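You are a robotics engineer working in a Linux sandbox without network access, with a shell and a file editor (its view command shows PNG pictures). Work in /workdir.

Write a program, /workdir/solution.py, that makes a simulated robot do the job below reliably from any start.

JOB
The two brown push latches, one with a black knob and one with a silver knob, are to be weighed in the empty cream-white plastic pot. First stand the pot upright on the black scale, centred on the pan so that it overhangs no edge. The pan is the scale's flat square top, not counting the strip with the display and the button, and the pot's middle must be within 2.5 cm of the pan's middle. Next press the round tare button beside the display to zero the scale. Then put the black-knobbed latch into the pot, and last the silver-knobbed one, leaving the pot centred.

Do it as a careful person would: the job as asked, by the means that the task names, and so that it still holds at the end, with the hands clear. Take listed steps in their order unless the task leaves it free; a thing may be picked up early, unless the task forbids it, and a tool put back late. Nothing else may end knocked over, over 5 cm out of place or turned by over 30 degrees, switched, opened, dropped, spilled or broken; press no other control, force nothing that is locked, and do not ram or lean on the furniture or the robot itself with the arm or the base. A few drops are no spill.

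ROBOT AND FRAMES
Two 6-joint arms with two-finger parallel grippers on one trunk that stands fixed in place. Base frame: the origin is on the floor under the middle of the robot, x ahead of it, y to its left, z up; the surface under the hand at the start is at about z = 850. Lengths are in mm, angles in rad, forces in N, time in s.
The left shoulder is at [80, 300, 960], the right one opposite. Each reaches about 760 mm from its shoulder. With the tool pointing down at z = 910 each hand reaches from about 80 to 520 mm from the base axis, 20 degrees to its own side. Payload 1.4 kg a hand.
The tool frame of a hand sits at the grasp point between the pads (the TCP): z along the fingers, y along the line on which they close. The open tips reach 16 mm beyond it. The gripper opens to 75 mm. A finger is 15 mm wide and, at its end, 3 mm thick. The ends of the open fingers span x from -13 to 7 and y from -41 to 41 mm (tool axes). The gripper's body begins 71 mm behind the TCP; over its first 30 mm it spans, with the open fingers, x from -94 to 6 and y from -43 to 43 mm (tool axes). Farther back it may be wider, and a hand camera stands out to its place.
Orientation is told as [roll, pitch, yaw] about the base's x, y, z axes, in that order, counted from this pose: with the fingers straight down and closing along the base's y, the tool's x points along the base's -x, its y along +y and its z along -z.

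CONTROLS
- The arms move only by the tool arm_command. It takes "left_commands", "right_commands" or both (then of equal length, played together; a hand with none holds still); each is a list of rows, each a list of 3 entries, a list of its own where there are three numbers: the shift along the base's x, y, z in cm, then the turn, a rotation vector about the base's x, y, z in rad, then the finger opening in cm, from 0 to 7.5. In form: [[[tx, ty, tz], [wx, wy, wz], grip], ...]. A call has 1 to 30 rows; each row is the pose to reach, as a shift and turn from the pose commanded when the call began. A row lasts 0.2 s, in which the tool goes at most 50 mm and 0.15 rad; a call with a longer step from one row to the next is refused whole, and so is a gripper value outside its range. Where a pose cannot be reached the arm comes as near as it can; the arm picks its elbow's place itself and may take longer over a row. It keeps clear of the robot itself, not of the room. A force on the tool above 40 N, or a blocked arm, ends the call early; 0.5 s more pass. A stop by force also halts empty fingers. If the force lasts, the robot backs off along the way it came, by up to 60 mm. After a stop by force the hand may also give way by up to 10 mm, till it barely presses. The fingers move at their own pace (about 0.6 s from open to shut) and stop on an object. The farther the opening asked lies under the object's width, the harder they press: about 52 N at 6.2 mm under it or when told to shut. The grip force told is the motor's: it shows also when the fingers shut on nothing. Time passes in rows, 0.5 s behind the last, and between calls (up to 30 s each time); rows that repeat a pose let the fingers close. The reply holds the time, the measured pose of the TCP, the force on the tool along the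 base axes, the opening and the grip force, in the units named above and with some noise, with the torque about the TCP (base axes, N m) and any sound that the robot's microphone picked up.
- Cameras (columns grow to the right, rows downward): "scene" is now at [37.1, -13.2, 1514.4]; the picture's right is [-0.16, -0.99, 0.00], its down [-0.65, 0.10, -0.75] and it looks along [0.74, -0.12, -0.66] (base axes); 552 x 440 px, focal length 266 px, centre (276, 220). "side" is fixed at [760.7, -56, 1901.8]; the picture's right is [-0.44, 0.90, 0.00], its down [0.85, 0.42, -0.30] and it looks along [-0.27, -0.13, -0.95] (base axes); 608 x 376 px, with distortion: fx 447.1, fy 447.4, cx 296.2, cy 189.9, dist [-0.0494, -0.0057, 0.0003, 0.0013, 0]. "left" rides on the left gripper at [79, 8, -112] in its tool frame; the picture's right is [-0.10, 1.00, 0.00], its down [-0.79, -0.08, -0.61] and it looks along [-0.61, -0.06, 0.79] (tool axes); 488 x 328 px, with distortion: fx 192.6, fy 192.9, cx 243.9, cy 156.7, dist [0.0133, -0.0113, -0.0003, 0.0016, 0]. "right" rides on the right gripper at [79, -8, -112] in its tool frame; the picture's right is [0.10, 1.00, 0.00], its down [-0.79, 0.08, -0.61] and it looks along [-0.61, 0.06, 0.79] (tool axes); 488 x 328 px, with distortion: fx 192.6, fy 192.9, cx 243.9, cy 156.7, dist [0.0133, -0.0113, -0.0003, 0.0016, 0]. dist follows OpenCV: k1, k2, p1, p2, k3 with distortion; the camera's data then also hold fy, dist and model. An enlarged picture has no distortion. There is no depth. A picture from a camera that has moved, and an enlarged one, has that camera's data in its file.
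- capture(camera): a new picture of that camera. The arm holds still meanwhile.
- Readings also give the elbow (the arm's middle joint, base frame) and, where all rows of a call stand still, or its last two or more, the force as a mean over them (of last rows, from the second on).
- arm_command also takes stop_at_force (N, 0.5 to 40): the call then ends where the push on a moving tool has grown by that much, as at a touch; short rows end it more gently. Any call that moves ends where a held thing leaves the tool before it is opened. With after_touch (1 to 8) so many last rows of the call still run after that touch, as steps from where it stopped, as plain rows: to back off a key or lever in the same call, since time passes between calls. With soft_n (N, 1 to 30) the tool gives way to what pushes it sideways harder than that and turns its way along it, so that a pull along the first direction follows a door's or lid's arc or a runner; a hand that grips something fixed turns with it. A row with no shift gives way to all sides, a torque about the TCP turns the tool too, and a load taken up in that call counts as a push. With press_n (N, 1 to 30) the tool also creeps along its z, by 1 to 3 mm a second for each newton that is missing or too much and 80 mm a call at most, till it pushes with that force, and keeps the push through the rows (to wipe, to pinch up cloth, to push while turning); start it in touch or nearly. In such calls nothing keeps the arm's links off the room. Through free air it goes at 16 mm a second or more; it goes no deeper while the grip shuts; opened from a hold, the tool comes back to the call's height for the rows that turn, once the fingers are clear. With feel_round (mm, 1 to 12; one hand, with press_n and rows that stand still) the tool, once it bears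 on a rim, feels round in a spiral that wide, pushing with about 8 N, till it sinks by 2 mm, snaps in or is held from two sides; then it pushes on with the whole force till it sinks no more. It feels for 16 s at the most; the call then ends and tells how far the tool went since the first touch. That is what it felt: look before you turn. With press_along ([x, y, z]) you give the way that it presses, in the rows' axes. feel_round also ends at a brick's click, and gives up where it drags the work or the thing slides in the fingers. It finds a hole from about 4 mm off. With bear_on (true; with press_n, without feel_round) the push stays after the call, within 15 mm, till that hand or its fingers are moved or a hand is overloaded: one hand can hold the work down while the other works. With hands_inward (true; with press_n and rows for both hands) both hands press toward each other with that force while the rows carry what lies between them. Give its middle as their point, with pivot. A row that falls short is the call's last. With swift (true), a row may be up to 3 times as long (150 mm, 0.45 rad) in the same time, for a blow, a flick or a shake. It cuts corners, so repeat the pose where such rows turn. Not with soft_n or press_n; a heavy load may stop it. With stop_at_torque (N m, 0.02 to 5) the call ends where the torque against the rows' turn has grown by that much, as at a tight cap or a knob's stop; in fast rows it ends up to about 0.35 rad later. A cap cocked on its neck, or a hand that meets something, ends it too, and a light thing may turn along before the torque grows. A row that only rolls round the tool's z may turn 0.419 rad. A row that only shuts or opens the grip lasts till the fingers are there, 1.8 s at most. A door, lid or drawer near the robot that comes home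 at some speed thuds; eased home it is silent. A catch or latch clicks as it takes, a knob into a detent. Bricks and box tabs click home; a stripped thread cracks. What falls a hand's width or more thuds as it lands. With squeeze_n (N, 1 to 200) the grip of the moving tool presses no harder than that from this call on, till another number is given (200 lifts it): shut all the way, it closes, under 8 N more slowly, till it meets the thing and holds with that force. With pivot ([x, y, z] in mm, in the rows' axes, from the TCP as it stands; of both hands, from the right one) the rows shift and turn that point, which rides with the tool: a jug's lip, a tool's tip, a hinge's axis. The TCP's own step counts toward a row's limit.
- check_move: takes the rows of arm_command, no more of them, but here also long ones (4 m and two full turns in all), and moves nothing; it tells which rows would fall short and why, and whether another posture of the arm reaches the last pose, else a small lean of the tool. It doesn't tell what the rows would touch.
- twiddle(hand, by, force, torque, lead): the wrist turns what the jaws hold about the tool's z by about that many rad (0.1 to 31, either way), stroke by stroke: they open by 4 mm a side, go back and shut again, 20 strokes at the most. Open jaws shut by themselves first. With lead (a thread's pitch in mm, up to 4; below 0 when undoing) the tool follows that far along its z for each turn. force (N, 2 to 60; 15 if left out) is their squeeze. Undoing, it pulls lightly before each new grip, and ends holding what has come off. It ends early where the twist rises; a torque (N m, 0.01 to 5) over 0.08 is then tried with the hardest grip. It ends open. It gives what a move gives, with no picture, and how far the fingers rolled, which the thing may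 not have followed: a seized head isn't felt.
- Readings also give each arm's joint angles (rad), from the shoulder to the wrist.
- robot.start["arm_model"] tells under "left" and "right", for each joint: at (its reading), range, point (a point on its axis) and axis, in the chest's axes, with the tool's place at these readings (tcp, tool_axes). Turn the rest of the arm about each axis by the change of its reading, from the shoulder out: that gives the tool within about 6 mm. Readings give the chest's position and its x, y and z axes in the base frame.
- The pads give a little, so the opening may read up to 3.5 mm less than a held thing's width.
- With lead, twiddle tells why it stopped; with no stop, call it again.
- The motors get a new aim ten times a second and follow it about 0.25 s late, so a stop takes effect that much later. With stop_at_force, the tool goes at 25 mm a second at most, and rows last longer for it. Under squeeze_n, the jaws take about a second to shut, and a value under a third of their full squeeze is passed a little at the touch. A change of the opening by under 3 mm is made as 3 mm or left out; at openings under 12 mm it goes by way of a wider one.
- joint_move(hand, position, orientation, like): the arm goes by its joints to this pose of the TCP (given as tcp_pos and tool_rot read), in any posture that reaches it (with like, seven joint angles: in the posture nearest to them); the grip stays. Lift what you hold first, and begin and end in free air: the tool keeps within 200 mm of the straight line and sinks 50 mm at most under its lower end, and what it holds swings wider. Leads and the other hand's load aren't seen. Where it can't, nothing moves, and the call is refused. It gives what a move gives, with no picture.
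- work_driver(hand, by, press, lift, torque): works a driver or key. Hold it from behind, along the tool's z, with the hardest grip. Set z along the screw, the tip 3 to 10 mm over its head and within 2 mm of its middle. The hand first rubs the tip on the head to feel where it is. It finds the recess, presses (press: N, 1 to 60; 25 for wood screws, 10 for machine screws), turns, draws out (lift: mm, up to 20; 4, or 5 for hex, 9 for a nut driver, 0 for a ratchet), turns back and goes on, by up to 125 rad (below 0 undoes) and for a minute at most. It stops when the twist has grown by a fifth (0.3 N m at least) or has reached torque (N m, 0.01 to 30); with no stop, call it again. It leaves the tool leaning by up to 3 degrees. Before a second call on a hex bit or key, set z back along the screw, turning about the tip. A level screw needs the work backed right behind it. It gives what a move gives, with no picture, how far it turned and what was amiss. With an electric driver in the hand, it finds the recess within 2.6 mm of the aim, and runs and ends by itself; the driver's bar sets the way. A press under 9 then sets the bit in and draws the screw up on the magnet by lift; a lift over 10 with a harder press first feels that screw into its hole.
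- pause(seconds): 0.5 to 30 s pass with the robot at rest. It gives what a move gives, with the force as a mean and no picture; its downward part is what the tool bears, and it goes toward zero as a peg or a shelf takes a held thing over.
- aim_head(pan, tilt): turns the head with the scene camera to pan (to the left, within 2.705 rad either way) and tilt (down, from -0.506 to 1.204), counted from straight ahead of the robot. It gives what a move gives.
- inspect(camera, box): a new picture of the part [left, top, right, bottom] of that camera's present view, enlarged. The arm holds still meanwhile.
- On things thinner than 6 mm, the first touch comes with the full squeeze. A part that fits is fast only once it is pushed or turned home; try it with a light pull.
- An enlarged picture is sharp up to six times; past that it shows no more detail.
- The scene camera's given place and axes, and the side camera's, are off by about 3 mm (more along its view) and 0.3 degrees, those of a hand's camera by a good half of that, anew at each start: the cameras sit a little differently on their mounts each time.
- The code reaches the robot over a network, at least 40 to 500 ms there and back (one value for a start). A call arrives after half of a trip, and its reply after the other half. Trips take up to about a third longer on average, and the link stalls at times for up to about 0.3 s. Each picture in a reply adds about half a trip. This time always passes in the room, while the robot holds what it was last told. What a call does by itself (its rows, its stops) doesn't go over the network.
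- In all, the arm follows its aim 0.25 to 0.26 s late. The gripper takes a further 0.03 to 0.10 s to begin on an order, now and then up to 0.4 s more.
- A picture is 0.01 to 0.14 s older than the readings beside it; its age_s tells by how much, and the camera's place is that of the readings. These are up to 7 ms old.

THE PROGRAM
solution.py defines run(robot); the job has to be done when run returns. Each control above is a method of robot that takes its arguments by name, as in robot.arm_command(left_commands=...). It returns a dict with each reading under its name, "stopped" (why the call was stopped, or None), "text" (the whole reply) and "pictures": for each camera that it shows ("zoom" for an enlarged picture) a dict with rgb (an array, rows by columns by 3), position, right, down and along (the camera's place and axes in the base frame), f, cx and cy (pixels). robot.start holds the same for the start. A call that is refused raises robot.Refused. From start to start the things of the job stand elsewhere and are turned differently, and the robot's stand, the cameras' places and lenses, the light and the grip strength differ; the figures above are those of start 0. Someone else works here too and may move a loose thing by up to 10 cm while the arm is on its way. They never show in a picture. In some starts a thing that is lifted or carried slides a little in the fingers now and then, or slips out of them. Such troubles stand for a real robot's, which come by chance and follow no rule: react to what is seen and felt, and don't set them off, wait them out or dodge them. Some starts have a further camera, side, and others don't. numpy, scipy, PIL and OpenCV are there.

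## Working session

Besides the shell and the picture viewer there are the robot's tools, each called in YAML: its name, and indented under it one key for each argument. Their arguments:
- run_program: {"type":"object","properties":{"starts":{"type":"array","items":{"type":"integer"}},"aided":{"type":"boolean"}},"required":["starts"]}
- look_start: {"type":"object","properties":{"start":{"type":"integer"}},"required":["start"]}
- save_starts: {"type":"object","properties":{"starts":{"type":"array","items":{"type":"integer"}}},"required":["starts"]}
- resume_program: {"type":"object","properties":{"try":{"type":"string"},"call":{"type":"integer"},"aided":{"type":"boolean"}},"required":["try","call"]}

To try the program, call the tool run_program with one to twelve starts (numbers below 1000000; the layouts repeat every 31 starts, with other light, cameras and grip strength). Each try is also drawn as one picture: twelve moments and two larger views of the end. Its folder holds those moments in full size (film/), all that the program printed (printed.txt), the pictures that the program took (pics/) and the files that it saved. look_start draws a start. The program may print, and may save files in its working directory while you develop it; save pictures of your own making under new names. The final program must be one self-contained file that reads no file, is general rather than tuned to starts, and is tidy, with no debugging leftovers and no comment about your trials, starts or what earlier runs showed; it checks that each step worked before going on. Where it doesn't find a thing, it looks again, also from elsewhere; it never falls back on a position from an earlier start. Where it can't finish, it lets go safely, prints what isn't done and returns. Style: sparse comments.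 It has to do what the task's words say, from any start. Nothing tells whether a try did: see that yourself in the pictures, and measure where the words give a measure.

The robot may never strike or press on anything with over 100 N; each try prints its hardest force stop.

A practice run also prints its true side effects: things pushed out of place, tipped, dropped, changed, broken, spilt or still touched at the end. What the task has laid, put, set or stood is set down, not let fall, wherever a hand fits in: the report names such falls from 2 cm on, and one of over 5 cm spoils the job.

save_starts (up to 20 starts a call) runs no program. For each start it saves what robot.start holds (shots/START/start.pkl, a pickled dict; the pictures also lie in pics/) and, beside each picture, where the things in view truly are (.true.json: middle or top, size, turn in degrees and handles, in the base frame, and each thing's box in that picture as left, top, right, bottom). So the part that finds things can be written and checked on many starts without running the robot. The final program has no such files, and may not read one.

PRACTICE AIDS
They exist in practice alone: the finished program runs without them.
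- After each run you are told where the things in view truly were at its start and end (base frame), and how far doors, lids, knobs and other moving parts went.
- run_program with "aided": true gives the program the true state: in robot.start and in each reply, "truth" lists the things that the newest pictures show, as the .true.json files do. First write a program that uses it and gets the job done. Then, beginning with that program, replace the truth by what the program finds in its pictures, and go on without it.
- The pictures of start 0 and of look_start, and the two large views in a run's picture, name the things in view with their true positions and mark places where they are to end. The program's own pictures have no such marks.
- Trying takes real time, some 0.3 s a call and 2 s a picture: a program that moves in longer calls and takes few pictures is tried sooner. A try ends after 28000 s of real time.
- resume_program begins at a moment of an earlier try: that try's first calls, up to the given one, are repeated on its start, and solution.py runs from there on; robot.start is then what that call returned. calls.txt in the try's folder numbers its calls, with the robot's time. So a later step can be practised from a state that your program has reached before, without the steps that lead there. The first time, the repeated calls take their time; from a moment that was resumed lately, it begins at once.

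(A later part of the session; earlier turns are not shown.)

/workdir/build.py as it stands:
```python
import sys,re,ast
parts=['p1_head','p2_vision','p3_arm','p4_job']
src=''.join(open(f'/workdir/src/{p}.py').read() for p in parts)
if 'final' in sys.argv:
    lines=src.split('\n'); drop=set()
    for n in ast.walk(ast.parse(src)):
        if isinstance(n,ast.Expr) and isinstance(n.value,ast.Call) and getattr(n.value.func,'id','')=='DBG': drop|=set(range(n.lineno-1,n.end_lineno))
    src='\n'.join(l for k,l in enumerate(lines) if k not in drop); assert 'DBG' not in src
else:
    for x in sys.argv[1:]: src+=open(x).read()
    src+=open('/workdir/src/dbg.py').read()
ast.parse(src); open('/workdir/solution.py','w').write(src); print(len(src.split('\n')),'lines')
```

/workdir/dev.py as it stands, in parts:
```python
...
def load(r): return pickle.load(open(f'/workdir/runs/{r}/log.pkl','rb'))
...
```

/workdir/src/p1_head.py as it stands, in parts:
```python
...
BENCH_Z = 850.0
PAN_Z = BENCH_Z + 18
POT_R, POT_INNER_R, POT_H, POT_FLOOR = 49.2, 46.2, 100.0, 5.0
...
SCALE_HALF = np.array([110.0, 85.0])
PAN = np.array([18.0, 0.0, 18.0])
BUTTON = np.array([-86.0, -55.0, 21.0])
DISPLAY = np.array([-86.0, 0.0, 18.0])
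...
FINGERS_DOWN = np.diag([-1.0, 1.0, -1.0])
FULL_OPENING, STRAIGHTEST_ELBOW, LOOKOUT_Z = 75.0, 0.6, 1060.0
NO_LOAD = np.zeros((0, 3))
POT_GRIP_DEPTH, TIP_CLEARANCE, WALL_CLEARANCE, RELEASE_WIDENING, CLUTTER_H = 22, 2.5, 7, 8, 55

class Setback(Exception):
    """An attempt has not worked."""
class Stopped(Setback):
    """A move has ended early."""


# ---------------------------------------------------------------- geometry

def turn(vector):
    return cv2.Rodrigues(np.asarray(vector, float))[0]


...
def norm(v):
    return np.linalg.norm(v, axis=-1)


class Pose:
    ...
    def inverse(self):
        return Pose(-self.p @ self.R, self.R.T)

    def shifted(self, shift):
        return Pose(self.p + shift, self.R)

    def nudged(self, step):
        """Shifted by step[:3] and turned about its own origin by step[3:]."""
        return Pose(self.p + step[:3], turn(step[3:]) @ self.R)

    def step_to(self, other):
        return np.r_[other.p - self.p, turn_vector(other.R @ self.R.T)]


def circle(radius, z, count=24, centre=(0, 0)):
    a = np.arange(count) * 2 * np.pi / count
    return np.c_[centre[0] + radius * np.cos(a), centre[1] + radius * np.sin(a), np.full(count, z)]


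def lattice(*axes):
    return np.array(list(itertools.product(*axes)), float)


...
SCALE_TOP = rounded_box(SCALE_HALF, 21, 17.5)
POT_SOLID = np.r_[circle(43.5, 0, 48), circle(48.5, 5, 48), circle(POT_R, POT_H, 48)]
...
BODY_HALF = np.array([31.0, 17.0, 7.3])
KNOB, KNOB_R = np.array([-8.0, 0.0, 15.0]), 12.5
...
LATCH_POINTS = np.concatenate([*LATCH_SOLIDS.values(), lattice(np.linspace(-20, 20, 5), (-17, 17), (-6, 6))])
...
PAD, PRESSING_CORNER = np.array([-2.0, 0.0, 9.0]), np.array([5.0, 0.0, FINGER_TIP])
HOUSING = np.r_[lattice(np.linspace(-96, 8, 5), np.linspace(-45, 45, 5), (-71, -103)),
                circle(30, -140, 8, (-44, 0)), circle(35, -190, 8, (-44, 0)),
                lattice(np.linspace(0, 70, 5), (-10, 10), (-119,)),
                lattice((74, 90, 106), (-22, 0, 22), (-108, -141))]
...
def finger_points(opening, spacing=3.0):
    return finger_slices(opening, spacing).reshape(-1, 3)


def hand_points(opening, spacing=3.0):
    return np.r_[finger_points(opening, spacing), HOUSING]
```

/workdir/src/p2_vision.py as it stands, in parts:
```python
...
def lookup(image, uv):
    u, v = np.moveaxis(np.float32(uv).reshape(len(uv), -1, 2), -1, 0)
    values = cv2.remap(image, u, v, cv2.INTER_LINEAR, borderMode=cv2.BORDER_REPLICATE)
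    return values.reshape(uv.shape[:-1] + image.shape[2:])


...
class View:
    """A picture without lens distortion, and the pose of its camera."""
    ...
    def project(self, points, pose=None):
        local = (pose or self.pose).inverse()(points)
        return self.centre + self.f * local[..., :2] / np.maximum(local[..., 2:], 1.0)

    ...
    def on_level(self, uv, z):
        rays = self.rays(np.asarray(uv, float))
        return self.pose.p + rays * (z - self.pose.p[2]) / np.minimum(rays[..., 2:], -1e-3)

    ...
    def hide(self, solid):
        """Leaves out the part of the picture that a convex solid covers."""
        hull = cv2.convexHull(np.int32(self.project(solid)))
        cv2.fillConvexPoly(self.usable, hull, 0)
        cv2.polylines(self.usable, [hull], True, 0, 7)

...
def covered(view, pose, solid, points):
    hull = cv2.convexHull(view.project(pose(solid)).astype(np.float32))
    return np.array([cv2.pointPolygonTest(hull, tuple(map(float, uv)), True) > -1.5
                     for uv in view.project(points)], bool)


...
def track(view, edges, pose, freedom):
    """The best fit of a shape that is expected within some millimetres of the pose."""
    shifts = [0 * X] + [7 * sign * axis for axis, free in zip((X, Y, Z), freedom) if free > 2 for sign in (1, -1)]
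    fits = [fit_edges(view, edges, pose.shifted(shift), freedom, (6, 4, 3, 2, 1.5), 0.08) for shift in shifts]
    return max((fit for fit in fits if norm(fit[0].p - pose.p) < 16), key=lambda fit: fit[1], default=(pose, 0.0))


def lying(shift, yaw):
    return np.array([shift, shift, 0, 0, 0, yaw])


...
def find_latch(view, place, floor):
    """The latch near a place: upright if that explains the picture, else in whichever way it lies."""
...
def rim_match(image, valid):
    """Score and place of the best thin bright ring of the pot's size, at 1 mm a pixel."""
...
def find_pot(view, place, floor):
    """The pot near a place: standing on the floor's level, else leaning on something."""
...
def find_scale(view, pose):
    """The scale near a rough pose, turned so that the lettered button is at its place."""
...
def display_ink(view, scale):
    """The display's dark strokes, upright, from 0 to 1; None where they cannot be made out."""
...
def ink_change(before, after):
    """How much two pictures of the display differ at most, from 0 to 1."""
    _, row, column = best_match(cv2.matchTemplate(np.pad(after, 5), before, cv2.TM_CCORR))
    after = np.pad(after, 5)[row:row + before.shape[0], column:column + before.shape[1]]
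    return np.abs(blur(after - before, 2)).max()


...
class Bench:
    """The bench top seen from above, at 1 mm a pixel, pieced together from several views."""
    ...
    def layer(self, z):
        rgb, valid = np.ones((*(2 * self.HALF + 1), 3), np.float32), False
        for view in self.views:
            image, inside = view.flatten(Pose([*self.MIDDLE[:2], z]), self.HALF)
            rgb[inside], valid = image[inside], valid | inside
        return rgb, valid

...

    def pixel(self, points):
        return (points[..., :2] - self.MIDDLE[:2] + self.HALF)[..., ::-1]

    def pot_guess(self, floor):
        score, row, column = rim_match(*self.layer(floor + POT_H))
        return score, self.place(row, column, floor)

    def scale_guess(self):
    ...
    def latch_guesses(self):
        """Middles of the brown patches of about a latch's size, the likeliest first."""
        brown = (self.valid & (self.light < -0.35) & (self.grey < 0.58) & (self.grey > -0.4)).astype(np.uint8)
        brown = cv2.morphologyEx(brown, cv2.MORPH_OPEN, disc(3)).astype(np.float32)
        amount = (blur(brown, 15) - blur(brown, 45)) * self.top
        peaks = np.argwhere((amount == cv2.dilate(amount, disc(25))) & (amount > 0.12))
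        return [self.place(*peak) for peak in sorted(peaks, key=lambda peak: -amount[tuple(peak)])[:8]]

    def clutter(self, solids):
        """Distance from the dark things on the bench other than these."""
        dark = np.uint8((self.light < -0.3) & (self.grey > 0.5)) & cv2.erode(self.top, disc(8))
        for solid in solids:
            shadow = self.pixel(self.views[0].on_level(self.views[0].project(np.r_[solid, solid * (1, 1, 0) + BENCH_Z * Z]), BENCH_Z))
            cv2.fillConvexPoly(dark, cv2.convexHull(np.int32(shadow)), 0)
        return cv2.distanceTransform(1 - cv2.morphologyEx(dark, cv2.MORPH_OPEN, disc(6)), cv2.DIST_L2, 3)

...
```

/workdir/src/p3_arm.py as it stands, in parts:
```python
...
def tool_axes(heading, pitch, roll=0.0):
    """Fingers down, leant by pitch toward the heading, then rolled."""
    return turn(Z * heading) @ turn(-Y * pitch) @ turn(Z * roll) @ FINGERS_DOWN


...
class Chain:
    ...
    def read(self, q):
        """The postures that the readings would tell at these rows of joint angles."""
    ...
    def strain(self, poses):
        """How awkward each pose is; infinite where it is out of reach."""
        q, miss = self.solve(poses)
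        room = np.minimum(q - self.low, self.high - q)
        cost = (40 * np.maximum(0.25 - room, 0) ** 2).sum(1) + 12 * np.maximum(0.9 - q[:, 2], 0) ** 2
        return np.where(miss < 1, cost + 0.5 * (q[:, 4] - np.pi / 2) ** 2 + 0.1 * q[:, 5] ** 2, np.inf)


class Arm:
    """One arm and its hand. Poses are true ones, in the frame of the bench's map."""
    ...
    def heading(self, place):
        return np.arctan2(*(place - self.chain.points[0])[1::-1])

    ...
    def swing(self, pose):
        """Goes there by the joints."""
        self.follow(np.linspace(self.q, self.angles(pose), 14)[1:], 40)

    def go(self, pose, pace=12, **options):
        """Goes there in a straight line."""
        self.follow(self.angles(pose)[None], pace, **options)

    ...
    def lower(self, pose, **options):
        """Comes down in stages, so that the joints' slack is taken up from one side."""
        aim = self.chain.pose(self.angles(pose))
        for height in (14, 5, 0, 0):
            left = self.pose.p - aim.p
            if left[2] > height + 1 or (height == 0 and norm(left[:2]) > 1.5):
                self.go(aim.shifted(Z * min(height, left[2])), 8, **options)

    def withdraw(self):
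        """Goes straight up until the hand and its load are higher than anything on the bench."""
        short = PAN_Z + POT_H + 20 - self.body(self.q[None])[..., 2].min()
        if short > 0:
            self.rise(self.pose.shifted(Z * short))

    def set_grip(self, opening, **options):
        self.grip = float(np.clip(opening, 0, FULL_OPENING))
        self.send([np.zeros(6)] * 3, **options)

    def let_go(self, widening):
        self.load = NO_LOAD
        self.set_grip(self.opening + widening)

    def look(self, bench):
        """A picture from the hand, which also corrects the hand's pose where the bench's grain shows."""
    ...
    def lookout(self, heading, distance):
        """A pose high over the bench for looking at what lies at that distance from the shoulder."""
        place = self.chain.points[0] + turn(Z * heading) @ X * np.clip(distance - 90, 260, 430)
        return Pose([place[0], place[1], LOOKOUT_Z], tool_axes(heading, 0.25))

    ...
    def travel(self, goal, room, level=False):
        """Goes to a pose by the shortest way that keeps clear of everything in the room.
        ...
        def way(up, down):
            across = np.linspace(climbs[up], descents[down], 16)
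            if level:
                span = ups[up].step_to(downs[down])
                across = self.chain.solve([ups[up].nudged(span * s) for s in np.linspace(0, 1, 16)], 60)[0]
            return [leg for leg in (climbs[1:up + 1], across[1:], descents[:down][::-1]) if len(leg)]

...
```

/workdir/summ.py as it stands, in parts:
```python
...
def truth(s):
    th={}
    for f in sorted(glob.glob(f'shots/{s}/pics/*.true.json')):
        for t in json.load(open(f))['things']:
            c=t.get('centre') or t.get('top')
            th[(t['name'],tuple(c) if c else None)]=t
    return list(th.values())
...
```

```bash
cd /workdir; cat > src/p4_job.py <<'E'


# ---------------------------------------------------------------- planning

def box_gap(points, half):
    beyond = np.abs(points) - half
    return norm(np.maximum(beyond, 0)) + np.minimum(beyond.max(-1), 0)


def floor_at(scale, place):
    return PAN_Z if box_gap(scale.inverse()(place)[:2], SCALE_HALF) < 0 else BENCH_Z


class Room(namedtuple('Room', 'scale pot latches clutter')):
    """What one survey has found. Latches are listed by the knob's colour."""

    def clearance(self, points, wary=True):
        """How far each point is from the nearest thing; wary also counts things of unknown height."""
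        gaps = [points[..., 2] - BENCH_Z, box_gap(self.scale.inverse()(points) - 10 * Z, [*SCALE_HALF, 10])]
        gaps += [box_gap(latch.inverse()(points) - 7.5 * Z, [31, 17, 15]) for latch in self.latches.values()]
        if self.pot:
            local = self.pot.inverse()(points)
            gaps.append(box_gap(np.stack([norm(local[..., :2]), local[..., 2] - POT_H / 2], -1), [POT_R, POT_H / 2]))
        if wary:
            gaps.append(np.maximum(lookup(self.clutter, Bench.pixel(points)), points[..., 2] - BENCH_Z - CLUTTER_H))
        return np.min(gaps, 0)

    def without(self, name):
        return self._replace(pot=None if name == 'pot' else self.pot,
                             latches={key: pose for key, pose in self.latches.items() if key != name})

    def pot_offset(self):
        """How far the pot is from the pan's middle; infinite if it does not stand on the pan."""
        standing = self.pot.R[2, 2] > 0.995 and self.pot.p[2] > PAN_Z - 6
        return norm((self.pot.p - self.scale(PAN))[:2]) if standing else np.inf

    def crowding(self, poses, points, margin=10):
        """The cost of holding these points of the hand at each pose."""
        points = np.array([pose(points) for pose in poses])
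        high = points[..., 2] > BENCH_Z + 12
        known, wary = (np.where(high, self.clearance(points, wary), margin).min(1) for wary in (False, True))
        cost = 0.4 * np.maximum(margin - known, 0) + 0.15 * np.maximum(margin + 8 - wary, 0)
        return np.where(known > 2, cost, np.inf)


def cheapest(plans, trouble):
    best = min(plans, key=lambda plan: plan[0], default=[np.inf])
    if best[0] == np.inf:
        raise Setback(trouble)
    DBG('plan cost', best[0])
    return best[1:]


def pot_grip(pitch, side):
    """The tool's pose in the pot's frame, with the wall between the fingers."""
    R = tool_axes(0, pitch)
    finger = finger_points(0) @ R.T
    rim = finger[:, 2].min() + np.interp(pitch, (0.8, 1.3), (22, 12))
    inside = finger[finger[:, 2] < rim, 0]
    return Pose([-(inside.min() + inside.max()) / 2, side * (POT_R + POT_INNER_R) / 2, POT_H - rim], R)


def best_heading(arm, room, pot, grip):
    """The cost of holding the pot at this pose, and the pose turned about its axis as suits the arm."""
    leaning = Pose(pot.p, turn(np.cross(Z, pot.R[:, 2])))
    frames = [leaning @ Pose(R=turn(Z * (arm.heading(pot.p) + off))) for off in np.arange(-1.2, 1.21, 0.15)]
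    poses = [frame @ grip for frame in frames]
    cost = (arm.chain.strain(poses) + 0.5 * arm.chain.strain([pose.shifted(Z * 40) for pose in poses])
            + room.without('pot').crowding(poses, hand_points(45, 9)))
    return cost.min(), frames[cost.argmin()]


def plan_pot_move(arms, room, goal):
    """The arm, its grip and the pot's frame for taking the pot to the goal."""
    plans = []
    for arm, pitch, side in itertools.product(arms, np.radians(np.arange(5, 76, 10)), (1, -1)):
        grip = pot_grip(pitch, side)
        cost, frame = best_heading(arm, room, room.pot, grip)
        if cost < np.inf:
            plans.append((cost + best_heading(arm, room, goal, grip)[0] + 3 * (pitch - 0.45) ** 2, arm, grip, frame))
    return cheapest(plans, 'no hand reaches both the pot and the pan')


def plan_press(arms, room):
    """The arm and its pose with a corner of the shut fingers on the button."""
    button, plans = room.scale(BUTTON), []
    for arm in arms:
        poses = [Pose(button, tool_axes(arm.heading(button) + off, pitch, roll)) @ Pose(-PRESSING_CORNER)
                 for off, pitch, roll in lattice((-0.4, 0, 0.4), np.radians(np.arange(10, 66, 5)), (-0.3, 0, 0.3))]
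        cost = (arm.chain.strain(poses) + arm.chain.strain([pose.shifted(Z * 40) for pose in poses])
                + room.crowding([pose.shifted(Z * 14) for pose in poses], hand_points(0, 9), 14))
        plans.append((cost.min(), arm, poses[cost.argmin()]))
    return cheapest(plans, 'no hand reaches the button')


def latch_grips(latch, floor):
    """Ways to take the latch as it lies: the tool's pose, the width held and the risk."""
    holds = [(Y, x * X, 2 * BODY_HALF[1], floor, abs(x) / 40) for x in (-21, -10, 10, 21)]
    holds += [(Z, 19 * X, 2 * BODY_HALF[2], floor, 0.5), (Z, KNOB * (1, 1, 0.5), 30, floor, 0.8)]
    if latch.R[2, 2] > 0.95:
        holds += [(axis, KNOB, 2 * KNOB_R, floor + 2 * BODY_HALF[2], 2.5) for axis in circle(1, 0, 12)[:6]]
    grips = []
    for (axis, centre, width, ground, risk), sign in itertools.product(holds, (1, -1)):
        across = sign * latch.R @ axis
        if abs(across[2]) > 0.55:
            continue
        down = across * across[2] - Z
        level = np.column_stack([np.cross(across, down) / norm(down), across, down / norm(down)])
        for pitch in np.radians([-25, -15, -5, 5, 15, 25, 35, 43, 50, 57]):
            R = level @ turn(-Y * pitch)
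            place = latch(centre) - R @ PAD
            lowest = place[2] + (hand_points(width + 10, 9) @ R[2]).min()
            rise = max(ground + TIP_CLEARANCE - lowest, -3)
            if rise < 7:
                grips.append((Pose(place + Z * rise, R), width, risk + max(rise, 0) / 5))
    return grips


def way_into_pot(R, held, width, floor):
    """The tool's poses from the pot's foot, over the rim and as deep as it gets, and the fall that is left."""
    latch, hand = held(LATCH_POINTS) @ R.T, hand_points(width + RELEASE_WIDENING) @ R.T
    hand = hand[hand[:, 2].argsort()]
    flat = np.float32(np.r_[latch, hand][:, :2])
    fits, too_many = 0, len(hand)
    while too_many - fits > 1:
        count = (fits + too_many) // 2
        if cv2.minEnclosingCircle(flat[:len(latch) + count])[1] < POT_INNER_R - WALL_CLEARANCE:
            fits = count
        else:
            too_many = count
    deep = max(POT_H + 2 - hand[fits, 2], floor - latch[:, 2].min())
    high = POT_H + 12 - min(latch[:, 2].min(), hand[0, 2])
    poses = []
    for z, inside in ((high, 0), (deep, np.searchsorted(hand[:, 2], POT_H + 2 - deep))):
        middle = cv2.minEnclosingCircle(flat[:len(latch) + inside])[0]
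        poses.append(Pose([-middle[0], -middle[1], z], R))
    return *poses, deep - floor + (latch[:, 2].min() + (R @ held.p)[2] - BODY_HALF[2]) / 2


def pot_approaches(arm, pot):
    """The hand's axes that reach into the pot, with their strain."""
    offs = (-0.4, -0.2, 0, 0.2, 0.4)
    axes = [tool_axes(arm.heading(pot.p) + off, pitch, roll) for pitch, roll, off
            in lattice(np.radians(np.arange(10, 81, 7)), (-0.9, -0.45, 0, 0.45, 0.9), offs)]
    deep, high = (arm.chain.strain([Pose(pot.p + Z * z, R) for R in axes]) for z in (75, 140))
    cost = (deep + 0.3 * high).reshape(-1, len(offs))
    return [(row.min(), axes[k * len(offs) + row.argmin()]) for k, row in enumerate(cost) if row.min() < np.inf]


def release_options(approaches, held, width, floor):
    ways = [(strain, *way_into_pot(R, held, width, floor)) for strain, R in approaches]
    return [(strain + fall / 6 + max(fall - 30, 0) / 3, high, deep, fall) for strain, high, deep, fall in ways]


def plan_latch_move(arms, room, colour, floor):
    """The arm, its grip in the latch's frame and the width held, for setting the latch down in the pot."""
    latch, plans = room.latches[colour], []
    grips = latch_grips(latch, floor_at(room.scale, latch.p))
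    poses, widths, risks = zip(*grips)
    for arm in arms:
        costs = arm.chain.strain(poses) + risks + room.without(colour).crowding(poses, hand_points(54, 9))
        usable = [k for k in costs.argsort()[:40] if costs[k] < np.inf]
        approaches = pot_approaches(arm, room.pot) if usable else []
        for k in usable:
            grip = latch.inverse() @ poses[k]
            plans += [(costs[k] + option[0], arm, grip, widths[k])
                      for option in release_options(approaches, grip.inverse(), widths[k], floor)]
    return cheapest(plans, f'no hand reaches both the {colour}-knobbed latch and the pot')


# ---------------------------------------------------------------- looking for the things

def spot_scale(bench, close_up):
    guess = bench.scale_guess()
    view = close_up(guess.p + 20 * Z, 0.4)
    pose, met = find_scale(view, guess)
    DBG('scale', view, scale_edges, pose, met)
    return pose if met > 0.35 else None


def spot_pot(bench, close_up, scale):
    place = bench.pot_guess(PAN_Z)
    if floor_at(scale, place) == BENCH_Z:
        place = bench.pot_guess(BENCH_Z)
    view = close_up(place + 50 * Z, 0.3)
    pose, met = find_pot(view, place, floor_at(scale, place))
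    DBG('pot', view, pot_edges, pose, met)
    return pose if met > 0.55 else None


def spot_latches(bench, close_up, room, colours):
    """The latches outside the pot by their knob's colour; it has to find the first colour."""
    fits = []
    for place in bench.latch_guesses():
        if len(fits) < len(colours) and not covered(bench.views[0], room.pot, POT_SOLID, [place])[0]:
            view = close_up(place, 0.3)
            fit = find_latch(view, place, floor_at(room.scale, place))
            DBG('latch', view, latch_edges, fit.pose, fit.score, fit.knob_light)
            if fit.score > 0.36 and all(norm(fit.pose.p - other.pose.p) > 25 for other in fits):
                fits.append(fit)

    def agreement(colour, fit):
        unmoved = colour in room.latches and norm(room.latches[colour].p - fit.pose.p) < 10
        return 0.3 * unmoved + np.nan_to_num(fit.knob_light + 0.35) * (1 if colour == 'silver' else -1)

    order = max(itertools.permutations(colours, len(fits)), key=lambda order: sum(map(agreement, order, fits)))
    return {colour: fit.pose for colour, fit in zip(order, fits)} if colours[0] in order else None


# ---------------------------------------------------------------- the job

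Shape = namedtuple('Shape', 'name edges points resting held')
POT = Shape('pot', pot_edges, POT_SOLID, [6, 6, 3, 0, 0, 0], [4, 4, 6, 0.06, 0.06, 0])
LATCH = Shape('latch', latch_edges, LATCH_POINTS, [5, 5, 2, 0, 0, 0.08], [4, 4, 5, 0.1, 0.1, 0.1])
SCALE = Shape('scale', scale_edges, SCALE_TOP, lying(4, 0.02), None)
HEAD_AIMS = ((-0.1, 0.9), (0.15, 0.8), (-0.35, 0.8))


class Job:
    def __init__(self, robot):
        self.robot = robot
        self.arms = [Arm(robot, 'left'), Arm(robot, 'right')]
        self.bench = self.room = self.overview = self.display = None
        self.head_aim, self.setbacks = 0, 0
        self.placed = self.tared = self.pressed = False
        self.to_add, self.carried, self.released = ['black', 'silver'], False, False
        self.taken_from = None

    # Looking

    def park(self, arm):
        if norm(arm.pose.p - arm.home.p) > 60:
            arm.withdraw()
            arm.swing(arm.home)

    def zoom(self, place, share):
        """An enlarged view of a place from the head; share is its width over its distance."""
        half = np.array([1, 0.8]) * max(self.overview.f * share, self.overview.size[0] / 6) / 2
        centre = np.clip(self.overview.project(place), half, self.overview.size - half)
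        box = np.r_[centre - half, centre + half].astype(int).tolist()
        return View(self.robot.inspect(camera='scene', box=box)['pictures']['zoom'])

    def search(self, name, spot, *known):
        """Looks for a thing from the head and then, if need be, from the hands."""
        found = spot(self.bench, self.zoom, *known)
        for arm in self.arms[::-1]:
            for y in (-150, 150, -450) if arm.name == 'right' else (100, -200, 400):
                if found is None:
                    arm.swing(arm.lookout(arm.heading(np.array([550, y, 0])), 520))
                    view = arm.look(self.bench)
                    found = spot(Bench([view]), lambda *_: view, *known)
            self.park(arm)
        if found is None:
            self.head_aim += 1
            raise Unseen(f'the {name} was not found')
        return found

    def survey(self):
        """Maps the bench with the hands out of the way, finds the scale and the pot, and reads the display."""
        for arm in self.arms:
            self.park(arm)
        pan, tilt = HEAD_AIMS[self.head_aim % len(HEAD_AIMS)]
        self.robot.aim_head(pan=pan, tilt=tilt)
        self.overview = View(self.robot.capture(camera='scene')['pictures']['scene'])
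        self.bench = Bench([self.overview] + [self.zoom(np.array([550, y, BENCH_Z]), 0.68) for y in (330, -330, 0)])
        scale = self.search('scale', spot_scale)
        pot = self.search('pot', spot_pot, scale)
        self.room = Room(scale, pot, self.room.latches if self.room else {}, None)
        view = self.zoom(scale(DISPLAY), 0.2)
        before, self.display = self.display, display_ink(view, scale)
        DBG('display', view, self.display, None if before is None or self.display is None else ink_change(before, self.display))
        return None if before is None or self.display is None else ink_change(before, self.display) > 0.4

    def find_the_rest(self, changed):
        """Finds the latches that are still to go in; one that is gone while the weight has changed is in."""
        latches = {}
        while self.to_add and not latches:
            try:
                latches = self.search(self.to_add[0] + '-knobbed latch', spot_latches, self.room, self.to_add)
            except Unseen:
                if not (self.carried and (changed or self.released)):
                    raise
                self.count_latch()
        solids = [self.room.scale(SCALE_TOP), self.room.pot(POT_SOLID), *(p(LATCH_POINTS) for p in latches.values())]
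        self.room = self.room._replace(latches=latches, clutter=self.bench.clutter(solids))
        self.carried = self.released = False

    def count_latch(self):
        self.to_add.pop(0)
        self.carried = self.released = False

    def watch(self, view, shape, pose, freedom=None):
        """Where the thing is in a hand's picture; it has to be about where it is expected."""
        found, met = track(view, shape.edges, pose, shape.resting if freedom is None else freedom)
        DBG('watch ' + shape.name, view, shape.edges, found, met, pose.step_to(found))
        if met < 0.5 * 0.85 ** self.setbacks:
            raise Setback(f'the {shape.name} is not where it was expected')
        return found

    # Handling

    def approach(self, arm, goal, opening):
        """Lets the hand find its true pose high over the bench, then brings it to the goal."""
        arm.grip = opening
        distance = norm((goal.p - arm.chain.points[0])[:2])
        wanted = max(len(arm.chain.fixes), 1) + 1
        for off, short in ((0, 0), (0.25, 70), (-0.25, 0), (0.5, 0), (-0.5, 70)):
            if len(arm.chain.fixes) < wanted:
                arm.swing(arm.lookout(arm.heading(goal.p) + off, min(distance, 520) - short))
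                arm.look(self.bench)
        arm.travel(goal, self.room)

    def take(self, arm, shape, pose, grip, width, opening):
        """Closes in on a thing under the eye of the hand's camera and grips it."""
        self.approach(arm, (pose @ grip).shifted(Z * 60), opening)
        pose = self.watch(arm.look(self.bench), shape, pose)
        arm.go((pose @ grip).shifted(Z * 28))
        for _ in range(2):
            pose = self.watch(arm.look(self.bench), shape, pose)
            arm.lower(pose @ grip)
        DBG('at grip', (pose @ grip).inverse()(arm.pose.p))
        arm.set_grip(0, squeeze_n=40)
        if not (arm.holding and -6 < arm.opening - width < 9):
            arm.let_go(opening)
            raise Setback(f'the fingers missed the {shape.name}')
        self.taken_from, arm.load = arm.pose, grip.inverse()(shape.points)
        return grip.inverse()

    def check_hold(self, arm, view, shape, held):
        """How the thing sits in the fingers now."""
        if not arm.holding:
            raise Setback(f'the {shape.name} has slipped out')
        found, met = track(view, shape.edges, arm.pose @ held, shape.held)
        DBG('held ' + shape.name, view, shape.edges, found, met, held.step_to(arm.pose.inverse() @ found))
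        if met > 0.5:
            held = arm.pose.inverse() @ found
        arm.load = held(shape.points)
        view.hide(arm.pose(arm.load))
        return held

    def recover(self):
        """Puts back what a hand still holds, and takes the hands out of the way."""
        self.setbacks += 1
        for arm in self.arms:
            try:
                if len(arm.load) and arm.holding:
                    room = self.room.without('pot' if len(arm.load) == len(POT_SOLID) else self.to_add[0])
                    if room.pot:
                        arm.withdraw()
                    arm.travel(self.taken_from.shifted(Z * 20), room, level=True)
                    arm.lower(self.taken_from)
            except Setback as reason:
                print(f'While putting back: {reason}')
            try:
                if len(arm.load):
                    arm.let_go(16)
                self.park(arm)
            except Setback as reason:
                print(f'While clearing the hands: {reason}')

    # The steps

    def centre_pot(self):
        room, scale = self.room, self.room.scale
        arm, grip, pot = plan_pot_move(self.arms, room, Pose(scale(PAN)))
        DBG('pot plan', arm.name, pot @ grip)
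        held = self.take(arm, POT, pot, grip, POT_R - POT_INNER_R, 45)
        arm.rise(arm.pose.shifted(Z * (PAN_Z + 18 - pot.p[2])))
        held = self.check_hold(arm, arm.look(self.bench), POT, held)
        cost, goal = best_heading(arm, room, Pose(scale(PAN)), held.inverse())
        arm.travel((goal @ held.inverse()).shifted(Z * 20), room.without('pot'), level=True)
        for height in (10, -1.5):
            view = arm.look(self.bench)
            held = self.check_hold(arm, view, POT, held)
            scale = self.watch(view, SCALE, scale)
            arm.lower(Pose(scale(PAN) + Z * height, goal.R) @ held.inverse())
        DBG('set down', (arm.pose @ held).p - scale(PAN))
        arm.let_go(24)

    def tare(self):
        arm, press = plan_press(self.arms, self.room)
        DBG('tare plan', arm.name, press, self.room._replace(scale=Pose()).clearance(press(hand_points(0)), False).min())
        scale = self.room.scale
        touch = scale.inverse() @ press
        self.approach(arm, press.shifted(Z * 45), 0)
        for height in (20, 4):
            scale = self.watch(arm.look(self.bench), SCALE, scale)
            arm.lower((scale @ touch).shifted(Z * height))
        arm.clicked, self.pressed = False, True
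        for depth in (6, 4, 4, 4):
            if not arm.clicked:
                press = (scale @ touch).shifted(-Z * depth)
                arm.go(press, 3)
                DBG('press', (scale @ touch).inverse()(arm.pose.p), arm.clicked)
        self.clicked = arm.clicked
        arm.rise((scale @ touch).shifted(Z * 35))

    def add_latch(self):
        room, colour = self.room, self.to_add[0]
        floor = POT_FLOOR + (3 if colour == 'black' else 33)
        arm, grip, width = plan_latch_move(self.arms, room, colour, floor)
        DBG('latch plan', colour, arm.name, room.latches[colour] @ grip, width)
        held = self.take(arm, LATCH, room.latches[colour], grip, width, 54)
        self.carried, pot = True, room.pot
        arm.rise(arm.pose.shifted(Z * 25))
        held = self.check_hold(arm, arm.look(self.bench), LATCH, held)
        high, deep, fall = cheapest(release_options(pot_approaches(arm, pot), held, width, floor), 'the pot is out of reach')
        DBG('release plan', deep, fall)
        arm.travel(high.shifted(pot.p + Z * 18), room.without(colour))
        for _ in range(2):
            view = arm.look(self.bench)
            held = self.check_hold(arm, view, LATCH, held)
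            pot = self.watch(view, POT, pot)
            high, deep, fall = way_into_pot(deep.R, held, width, floor)
            arm.lower(high.shifted(pot.p))
        try:
            arm.go(high.nudged(high.step_to(deep) / 2).shifted(pot.p), 8)
            arm.lower(deep.shifted(pot.p), stop_at_force=12)
        except Stopped:
            if not arm.holding or arm.pose(arm.load)[:, 2].min() > pot.p[2] + POT_H - 20:
                raise
        DBG('deep', arm.look(self.bench), pot_edges, pot, arm.pose.p - pot.p - deep.p, 'lowest', arm.pose(arm.load)[:, 2].min() - pot.p[2])
        self.released = arm.holding
        arm.let_go(RELEASE_WIDENING + 2)
        arm.go(high.shifted(pot.p), 10)

    def advance(self):
        """Looks at the bench, checks the last step and does the next one. Tells whether all is done."""
        changed = self.survey()
        if self.pressed:
            self.tared, self.pressed = self.clicked or bool(changed), False
        if self.released and changed:
            self.count_latch()
        self.find_the_rest(changed)
        self.placed = self.room.pot_offset() < (14 if self.tared or self.setbacks > 2 else 8)
        DBG('!state', self.room.pot_offset(), 'changed', changed, 'tared', self.tared, self.to_add)
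        if not self.placed:
            self.centre_pot()
        elif not self.tared:
            self.tare()
        elif self.to_add:
            self.add_latch()
        else:
            return True
        return False

    def left_to_do(self):
        steps = ['centring the pot on the pan'] * (not self.placed) + ['zeroing the scale'] * (not self.tared)
        return steps + [f'putting in the {colour}-knobbed latch' for colour in self.to_add]


def run(robot):
    job = Job(robot)
    for _ in range(10):
        try:
            if job.advance():
                print('Done: the pot is centred, the scale was zeroed and both latches are in.')
                return
        except Setback as reason:
            print(f'Setback: {reason}')
            DBG('setback', reason)
            job.recover()
    job.recover()
    print('Not done:', ', '.join(job.left_to_do()) or 'the last check')
E
python - <<'E'
p='/workdir/src/p1_head.py'; s=open(p).read()
s=s.replace('''    """A move has ended early."""
''','''    """A move has ended early."""


class Unseen(Setback):
    """A thing was not found."""
''')
s=s.replace("POT_GRIP_DEPTH, TIP_CLEARANCE, WALL_CLEARANCE, RELEASE_WIDENING, CLUTTER_H = 22, 2.5","TIP_CLEARANCE, WALL_CLEARANCE, RELEASE_WIDENING, CLUTTER_H = 2.5")
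open(p,'w').write(s)
p='/workdir/src/p2_vision.py'; s=open(p).read()
s=s.replace('''    def pixel(self, points):
        return (points[..., :2] - self.MIDDLE[:2] + self.HALF)[..., ::-1]''','''    @classmethod
    def pixel(cls, points):
        return (points[..., :2] - cls.MIDDLE[:2] + cls.HALF)[..., ::-1]''')
s=s.replace('''        score, row, column = rim_match(*self.layer(floor + POT_H))
        return score, self.place(row, column, floor)''','''        return self.place(*rim_match(*self.layer(floor + POT_H))[1:], floor)''')
s=s.replace('''            shadow = self.pixel(self.views[0].on_level(self.views[0].project(np.r_[solid, solid * (1, 1, 0) + BENCH_Z * Z]), BENCH_Z))
''','''            uv = self.views[0].project(np.r_[solid, solid * (1, 1, 0) + BENCH_Z * Z])
            shadow = self.pixel(self.views[0].on_level(uv, BENCH_Z))
''')
open(p,'w').write(s)
E
cat > tplan.py <<'E'
from dev import *
import sys
def arms_for(s):
    st=pickle.load(open(f'shots/{s}/start.pkl','rb'))
    class Rb: start=st
    return [Arm(Rb,'left'),Arm(Rb,'right')]
def room_for(s):
    T=truth(s); g=lambda n:[t for t in T if t['name']==n]
    sc=g('parts scale')[0]; scale=Pose([*sc['centre'][:2],850],turn(Z*np.radians(sc['yaw']+90)))
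    pot=Pose([*g('plastic pot')[0]['centre'][:2],850])
    ls=sorted(g('push latch'),key=lambda t:-t['centre'][1])
    L={c:Pose([*t['centre'][:2],857.3],turn(Z*np.radians(t['yaw']))) for c,t in zip(('black','silver'),ls)}
    cl=np.ones((701,1401),np.uint8)
    for t in g('charging socket'):
        u=Bench.pixel(np.array(t['centre'])); cv2.circle(cl,tuple(np.int32(u)),26,0,-1)
    return Room(scale,pot,L,cv2.distanceTransform(cl,cv2.DIST_L2,3))
def pitch(R): return np.degrees(np.arccos(-R[2,2]))
COST=[0]
def DBG(tag,*a):
    if tag=='plan cost': COST[0]=a[0]
import dev; dev.DBG=DBG
if __name__=='__main__':
  for s in map(int,sys.argv[1:]) if sys.argv[1:] else range(31):
    A=arms_for(s); room=room_for(s); out='%2d '%s; t=time.time()
    try:
        arm,grip,fr=plan_pot_move(A,room,Pose(room.scale(PAN))); out+='pot %s p%2.0f c%.1f'%(arm.name[0],pitch(grip.R),COST[0])
    except Setback: out+='POT FAIL'
    room=room._replace(pot=Pose(room.scale(PAN)))
    try:
        arm,p=plan_press(A,room); out+=' | btn %s p%2.0f c%.1f gap %2.0f'%(arm.name[0],pitch(p.R),COST[0],room._replace(scale=Pose()).clearance(p(hand_points(0))[p(hand_points(0))[:,2]>890],False).min())
    except Setback: out+=' BTN FAIL'
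    for c,fl in (('black',8),('silver',38)):
        try:
            arm,grip,w=plan_latch_move(A,room,c,fl); cc=COST[0]
            h,d,f=cheapest(release_options(pot_approaches(arm,room.pot),grip.inverse(),w,fl),'')
            out+=' | %s %s w%.0f p%2.0f c%4.1f rel p%2.0f fall %2.0f low %2.0f'%(c[0],arm.name[0],w,pitch((room.latches[c]@grip).R),cc,pitch(d.R),f,(d@grip.inverse())(LATCH_POINTS)[:,2].min()-5)
        except Setback: out+=' | %s FAIL'%c
        room=room.without(c)
    print(out,'t%.0f'%(time.time()-t),flush=True)
E
python build.py; python tplan.py
```

```text
1362 lines
 0 pot r p55 c0.9 | btn r p20 c1.2 gap  0 | b r w25 p15 c 8.4 rel p24 fall 30 low 24 | s r w25 p50 c 4.6 rel p31 fall  4 low 33 t2
 1 pot l p35 c0.1 | btn l p15 c1.1 gap 16 | b l w25 p50 c 9.4 rel p31 fall 30 low 26 | s r w34 p25 c 5.6 rel p45 fall 17 low 37 t3
 2 pot r p55 c0.8 | btn r p20 c1.2 gap  0 | b r w34 p 5 c10.3 rel p38 fall 36 low 30 | s r w25 p50 c 5.2 rel p31 fall  5 low 33 t2
 3 pot r p55 c0.8 | btn r p20 c1.2 gap  1 | b r w34 p25 c 8.5 rel p38 fall 30 low 21 | s r w25 p50 c 5.6 rel p38 fall 10 low 37 t2
 4 pot l p45 c0.3 | btn r p20 c1.2 gap  4 | b r w25 p15 c15.3 rel p38 fall 43 low 39 | s r w25 p 5 c 5.7 rel p38 fall 12 low 34 t2
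 5 pot r p45 c0.4 | btn r p20 c1.2 gap  3 | b r w34 p25 c 7.2 rel p38 fall 26 low 13 | s r w25 p25 c 5.2 rel p38 fall  8 low 37 t2
 6 pot r p65 c1.4 | btn r p25 c1.2 gap 14 | b r w25 p43 c22.9 rel p52 fall 57 low 49 | s r w25 p35 c10.6 rel p52 fall 32 low 57 t2
 7 pot r p35 c0.1 | btn r p10 c1.1 gap  2 | b r w34 p15 c 7.3 rel p31 fall 27 low 17 | s r w34 p50 c 8.6 rel p31 fall 27 low 55 t2
 8 pot r p45 c0.5 | btn r p20 c1.2 gap  0 | b r w25 p15 c17.9 rel p45 fall 49 low 37 | s r w25 p50 c 7.6 rel p45 fall 20 low 43 t2
 9 pot l p35 c0.3 | btn r p20 c1.2 gap  5 | b l w25 p50 c13.9 rel p38 fall 40 low 37 | s r w34 p 5 c 4.2 rel p38 fall 10 low 36 t2
10 pot l p45 c0.3 | btn r p20 c1.2 gap  4 | b r w25 p 5 c 9.9 rel p38 fall 33 low 24 | s r w25 p50 c 5.6 rel p38 fall 10 low 37 t3
11 pot r p45 c0.3 | btn r p20 c1.2 gap  4 | b r w25 p 5 c 8.1 rel p31 fall 29 low 23 | s r w25 p50 c 4.6 rel p31 fall  4 low 34 t2
12 pot r p65 c1.5 | btn r p20 c1.2 gap  1 | b r w34 p25 c 7.1 rel p38 fall 26 low 13 | s r w25 p25 c 5.0 rel p38 fall  8 low 37 t2
13 pot l p35 c0.1 | btn l p15 c1.1 gap 15 | b l w25 p43 c12.0 rel p31 fall 36 low 35 | s l w25 p50 c 6.2 rel p31 fall  6 low 33 t3
14 pot l p75 c2.2 | btn r p20 c1.2 gap  2 | b r w25 p15 c20.5 rel p45 fall 54 low 42 | s r w25 p50 c 8.4 rel p45 fall 25 low 50 t2
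15 pot r p35 c0.1 | btn r p20 c1.2 gap  4 | b r w25 p 5 c 6.6 rel p17 fall 20 low 17 | s r w34 p 5 c 3.4 rel p24 fall  8 low 33 t3
16 pot l p55 c0.8 | btn r p20 c1.2 gap  4 | b r w34 p15 c 7.4 rel p31 fall 27 low 17 | s r w25 p35 c 4.0 rel p31 fall  1 low 33 t3
17 pot l p35 c0.3 | btn r p20 c1.2 gap  4 | b l w25 p50 c12.6 rel p31 fall 35 low 28 | s r w25 p35 c 6.1 rel p38 fall 12 low 41 t3
18 pot l p55 c0.8 | btn r p30 c1.2 gap 24 | b l w25 p50 c19.5 rel p45 fall 50 low 43 | s r w25 p50 c12.8 rel p59 fall 37 low 59 t2
19 pot r p55 c0.9 | btn r p20 c1.2 gap  0 | b r w34 p25 c 8.5 rel p38 fall 30 low 21 | s r w25 p43 c 5.5 rel p31 fall  9 low 33 t2
20 pot l p45 c0.5 | btn r p20 c1.2 gap  4 | b l w25 p50 c20.8 rel p45 fall 53 low 51 | silver FAIL t2
21 pot r p45 c0.6 | btn r p20 c1.2 gap  1 | b r w25 p15 c12.1 rel p38 fall 36 low 33 | s r w25 p25 c 4.9 rel p38 fall  7 low 36 t2
22 pot l p35 c0.1 | btn r p20 c1.2 gap  3 | b l w25 p50 c11.9 rel p31 fall 35 low 28 | s r w34 p 5 c 6.3 rel p45 fall 24 low 46 t3
23 pot l p65 c1.4 | btn r p20 c1.2 gap  3 | b r w25 p50 c14.8 rel p38 fall 41 low 38 | s r w25 p50 c 6.4 rel p38 fall 14 low 44 t2
24 pot r p45 c0.4 | btn r p20 c1.2 gap  3 | b r w34 p25 c 7.9 rel p38 fall 30 low 21 | s r w25 p50 c 5.5 rel p38 fall  8 low 38 t2
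25 pot l p55 c0.8 | btn r p20 c1.2 gap  4 | b r w25 p15 c18.0 rel p45 fall 49 low 37 | s r w34 p25 c 5.7 rel p45 fall 17 low 37 t2
26 pot l p55 c1.4 | btn r p20 c1.2 gap  3 | b r w34 p 5 c10.7 rel p38 fall 36 low 30 | s r w25 p50 c 6.3 rel p38 fall 12 low 41 t2Traceback (most recent call last):
  File "/workdir/tplan.py", line 24, in <module>
    A=arms_for(s); room=room_for(s); out='%2d '%s; t=time.time()
                        ~~~~~~~~^^^
  File "/workdir/tplan.py", line 9, in room_for
    sc=g('parts scale')[0]; scale=Pose([*sc['centre'][:2],850],turn(Z*np.radians(sc['yaw']+90)))
       ~~~~~~~~~~~~~~~~^^^
IndexError: list index out of range
```

```bash
cd /workdir; python - <<'E'
p='/workdir/src/p4_job.py'; s=open(p).read()
s=s.replace('''    def crowding(self, poses, points, margin=10):
        """The cost of holding these points of the hand at each pose."""
        points = np.array([pose(points) for pose in poses])
        high = points[..., 2] > BENCH_Z + 12
        known, wary = (np.where(high, self.clearance(points, wary), margin).min(1) for wary in (False, True))
        cost = 0.4 * np.maximum(margin - known, 0) + 0.15 * np.maximum(margin + 8 - wary, 0)
''','''    def crowding(self, poses, opening, above=BENCH_Z + 12):
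        """The cost of holding the hand at each pose, counting its parts above that height."""
        points = hand_points(opening, 5)
        points = np.array([pose(points) for pose in poses])
        known, wary = (np.where(points[..., 2] > above, self.clearance(points, wary), 99).min(1)
                       for wary in (False, True))
        cost = 0.5 * np.maximum(12 - known, 0) + 0.15 * np.maximum(18 - wary, 0)
''')
s=s.replace("crowding(poses, hand_points(45, 9))","crowding(poses, 45)")
s=s.replace("room.crowding([pose.shifted(Z * 14) for pose in poses], hand_points(0, 9), 14))","room.crowding([pose.shifted(-Z * 4) for pose in poses], 0, PAN_Z + 20))")
s=s.replace('''    grips = latch_grips(latch, floor_at(room.scale, latch.p))
    poses, widths, risks = zip(*grips)
''','''    ground = floor_at(room.scale, latch.p)
    poses, widths, risks = zip(*latch_grips(latch, ground))
    crowding = room.without(colour).crowding(poses, 54, ground + 12)
''')
s=s.replace("costs = arm.chain.strain(poses) + risks + room.without(colour).crowding(poses, hand_points(54, 9))","costs = arm.chain.strain(poses) + risks + crowding")
s=s.replace("for axis in circle(1, 0, 12)[:6]]","for axis in circle(1, 0, 24)[:12]]")
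s=s.replace("[-25, -15, -5, 5, 15, 25, 35, 43, 50, 57]","[-25, -15, -5, 5, 15, 25, 35, 42, 48, 52, 56]")
s=s.replace("costs.argsort()[:40]","costs.argsort()[:70]")
open(p,'w').write(s)
p='/workdir/src/p1_head.py'; s=open(p).read()
s=s.replace("CLUTTER_H = 2.5, 7, 8","CLUTTER_H = 2.5, 5.5, 8").replace("75.0, 0.6, 1060.0","75.0, 0.5, 1060.0")
open(p,'w').write(s)
p='/workdir/tplan.py'; s=open(p).read()
s=s.replace("    sc=g('parts scale')[0]; scale=Pose([*sc['centre'][:2],850],turn(Z*np.radians(sc['yaw']+90)))","    sc=g('parts scale pan')[0]; scale=Pose([*sc['top'][:2],850],turn(Z*np.radians(sc['yaw']+90)))@Pose([-18,0,0])")
open(p,'w').write(s)
E
python tplan.py 0 4 6 14 18 20 26 27 28 29 30; python - <<'E'
import sys; sys.path.insert(0,'/workdir')
from tplan import *
for s in (20,7,26,2,23,0):
    r=room_for(s); print(s,[ (c,p.p, norm(p.p[:2]-(80,-300)).round()) for c,p in r.latches.items()])
A=arms_for(20)[1]
for pit in (30,40,45,50,55,60):
    R=tool_axes(0,np.radians(pit)); low=(HOUSING@R[2]).min(); lf=(finger_points(30)@R[2]).min()
    xs=np.arange(600,850,2); c=A.chain.strain([Pose([x,-300,885],R) for x in xs]); print(pit,'housing low',low.round(),'finger low',lf.round(),'reach',xs[c<np.inf].max()-80, 'pad x',(R@PAD)[0].round())
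print(A.chain.low,A.chain.high)
E
```

```text
 0 pot r p55 c0.9 | btn r p35 c0.0 gap 29 | b r w25 p 5 c 7.7 rel p24 fall 25 low 21 | s r w34 p48 c 4.2 rel p24 fall 10 low 38 t3
 4 pot l p45 c0.3 | btn r p30 c0.0 gap 24 | b r w25 p 5 c10.2 rel p38 fall 33 low 27 | s r w34 p15 c 5.2 rel p38 fall 14 low 41 t4
 6 pot r p65 c1.4 | btn l p50 c0.0 gap 40 | b r w25 p35 c22.2 rel p52 fall 56 low 49 | s r w25 p48 c 9.2 rel p52 fall 30 low 55 t2
14 pot l p75 c2.2 | btn r p30 c0.0 gap 22 | b r w25 p48 c18.8 rel p45 fall 49 low 42 | s r w25 p48 c 8.1 rel p45 fall 23 low 48 t2
18 pot l p55 c0.8 | btn l p55 c0.0 gap 40 | b l w25 p48 c18.9 rel p45 fall 49 low 42 | s r w25 p48 c13.0 rel p59 fall 37 low 59 t2
20 pot l p45 c0.5 | btn r p30 c0.0 gap 24 | b r w34 p25 c15.0 rel p45 fall 44 low 31 | silver FAIL t3
26 pot l p65 c1.4 | btn l p65 c0.0 gap 40 | b r w25 p 5 c10.1 rel p38 fall 33 low 25 | s r w25 p48 c 6.5 rel p38 fall  8 low 36 t3
27 pot l p35 c0.2 | btn r p55 c0.0 gap 24 | b l w25 p48 c11.2 rel p31 fall 34 low 27 | s l w25 p48 c 5.5 rel p38 fall  9 low 39 t3
28 pot r p75 c2.3 | btn r p65 c0.0 gap 40 | b r w25 p 5 c27.4 rel p59 fall 68 low 57 | s r w25 p48 c12.4 rel p59 fall 36 low 58 t2
29 pot l p65 c1.4 | btn l p45 c0.0 gap 41 | b l w25 p48 c29.2 rel p59 fall 70 low 63 | s r w25 p48 c31.5 rel p73 fall 74 low 97 t2
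30 pot l p75 c2.3 | btn r p65 c0.0 gap 23 | b r w25 p 5 c27.5 rel p59 fall 68 low 57 | s r w25 p48 c13.1 rel p59 fall 37 low 59 t2
20 [('black', array([ 418. , -175. ,  857.3]), np.float64(360.0)), ('silver', array([ 736. , -229. ,  857.3]), np.float64(660.0))]
7 [('black', array([ 464. , -407. ,  857.3]), np.float64(399.0)), ('silver', array([ 706. , -548. ,  857.3]), np.float64(673.0))]
26 [('black', array([ 470. , -263. ,  857.3]), np.float64(392.0)), ('silver', array([ 726. , -345. ,  857.3]), np.float64(648.0))]
2 [('black', array([ 440. , -386. ,  857.3]), np.float64(370.0)), ('silver', array([ 676. , -508. ,  857.3]), np.float64(631.0))]
23 [('black', array([ 558. , -230. ,  857.3]), np.float64(483.0)), ('silver', array([ 700. , -398. ,  857.3]), np.float64(628.0))]
0 [('black', array([ 497. , -425. ,  857.3]), np.float64(435.0)), ('silver', array([ 670. , -503. ,  857.3]), np.float64(624.0))]
30 housing low 41.0 finger low -17.0 reach 570 pad x 6.0
40 housing low 15.0 finger low -17.0 reach 614 pad x 7.0
45 housing low 1.0 finger low -16.0 reach 636 pad x 8.0
50 housing low -12.0 finger low -16.0 reach 656 pad x 8.0
55 housing low -25.0 finger low -15.0 reach 674 pad x 9.0
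60 housing low -38.0 finger low -14.0 reach 692 pad x 9.0
[-2.6 -1.5  0.  -1.5  0.  -2.1] [3.  2.1 3.1 1.5 3.1 2.1]
```

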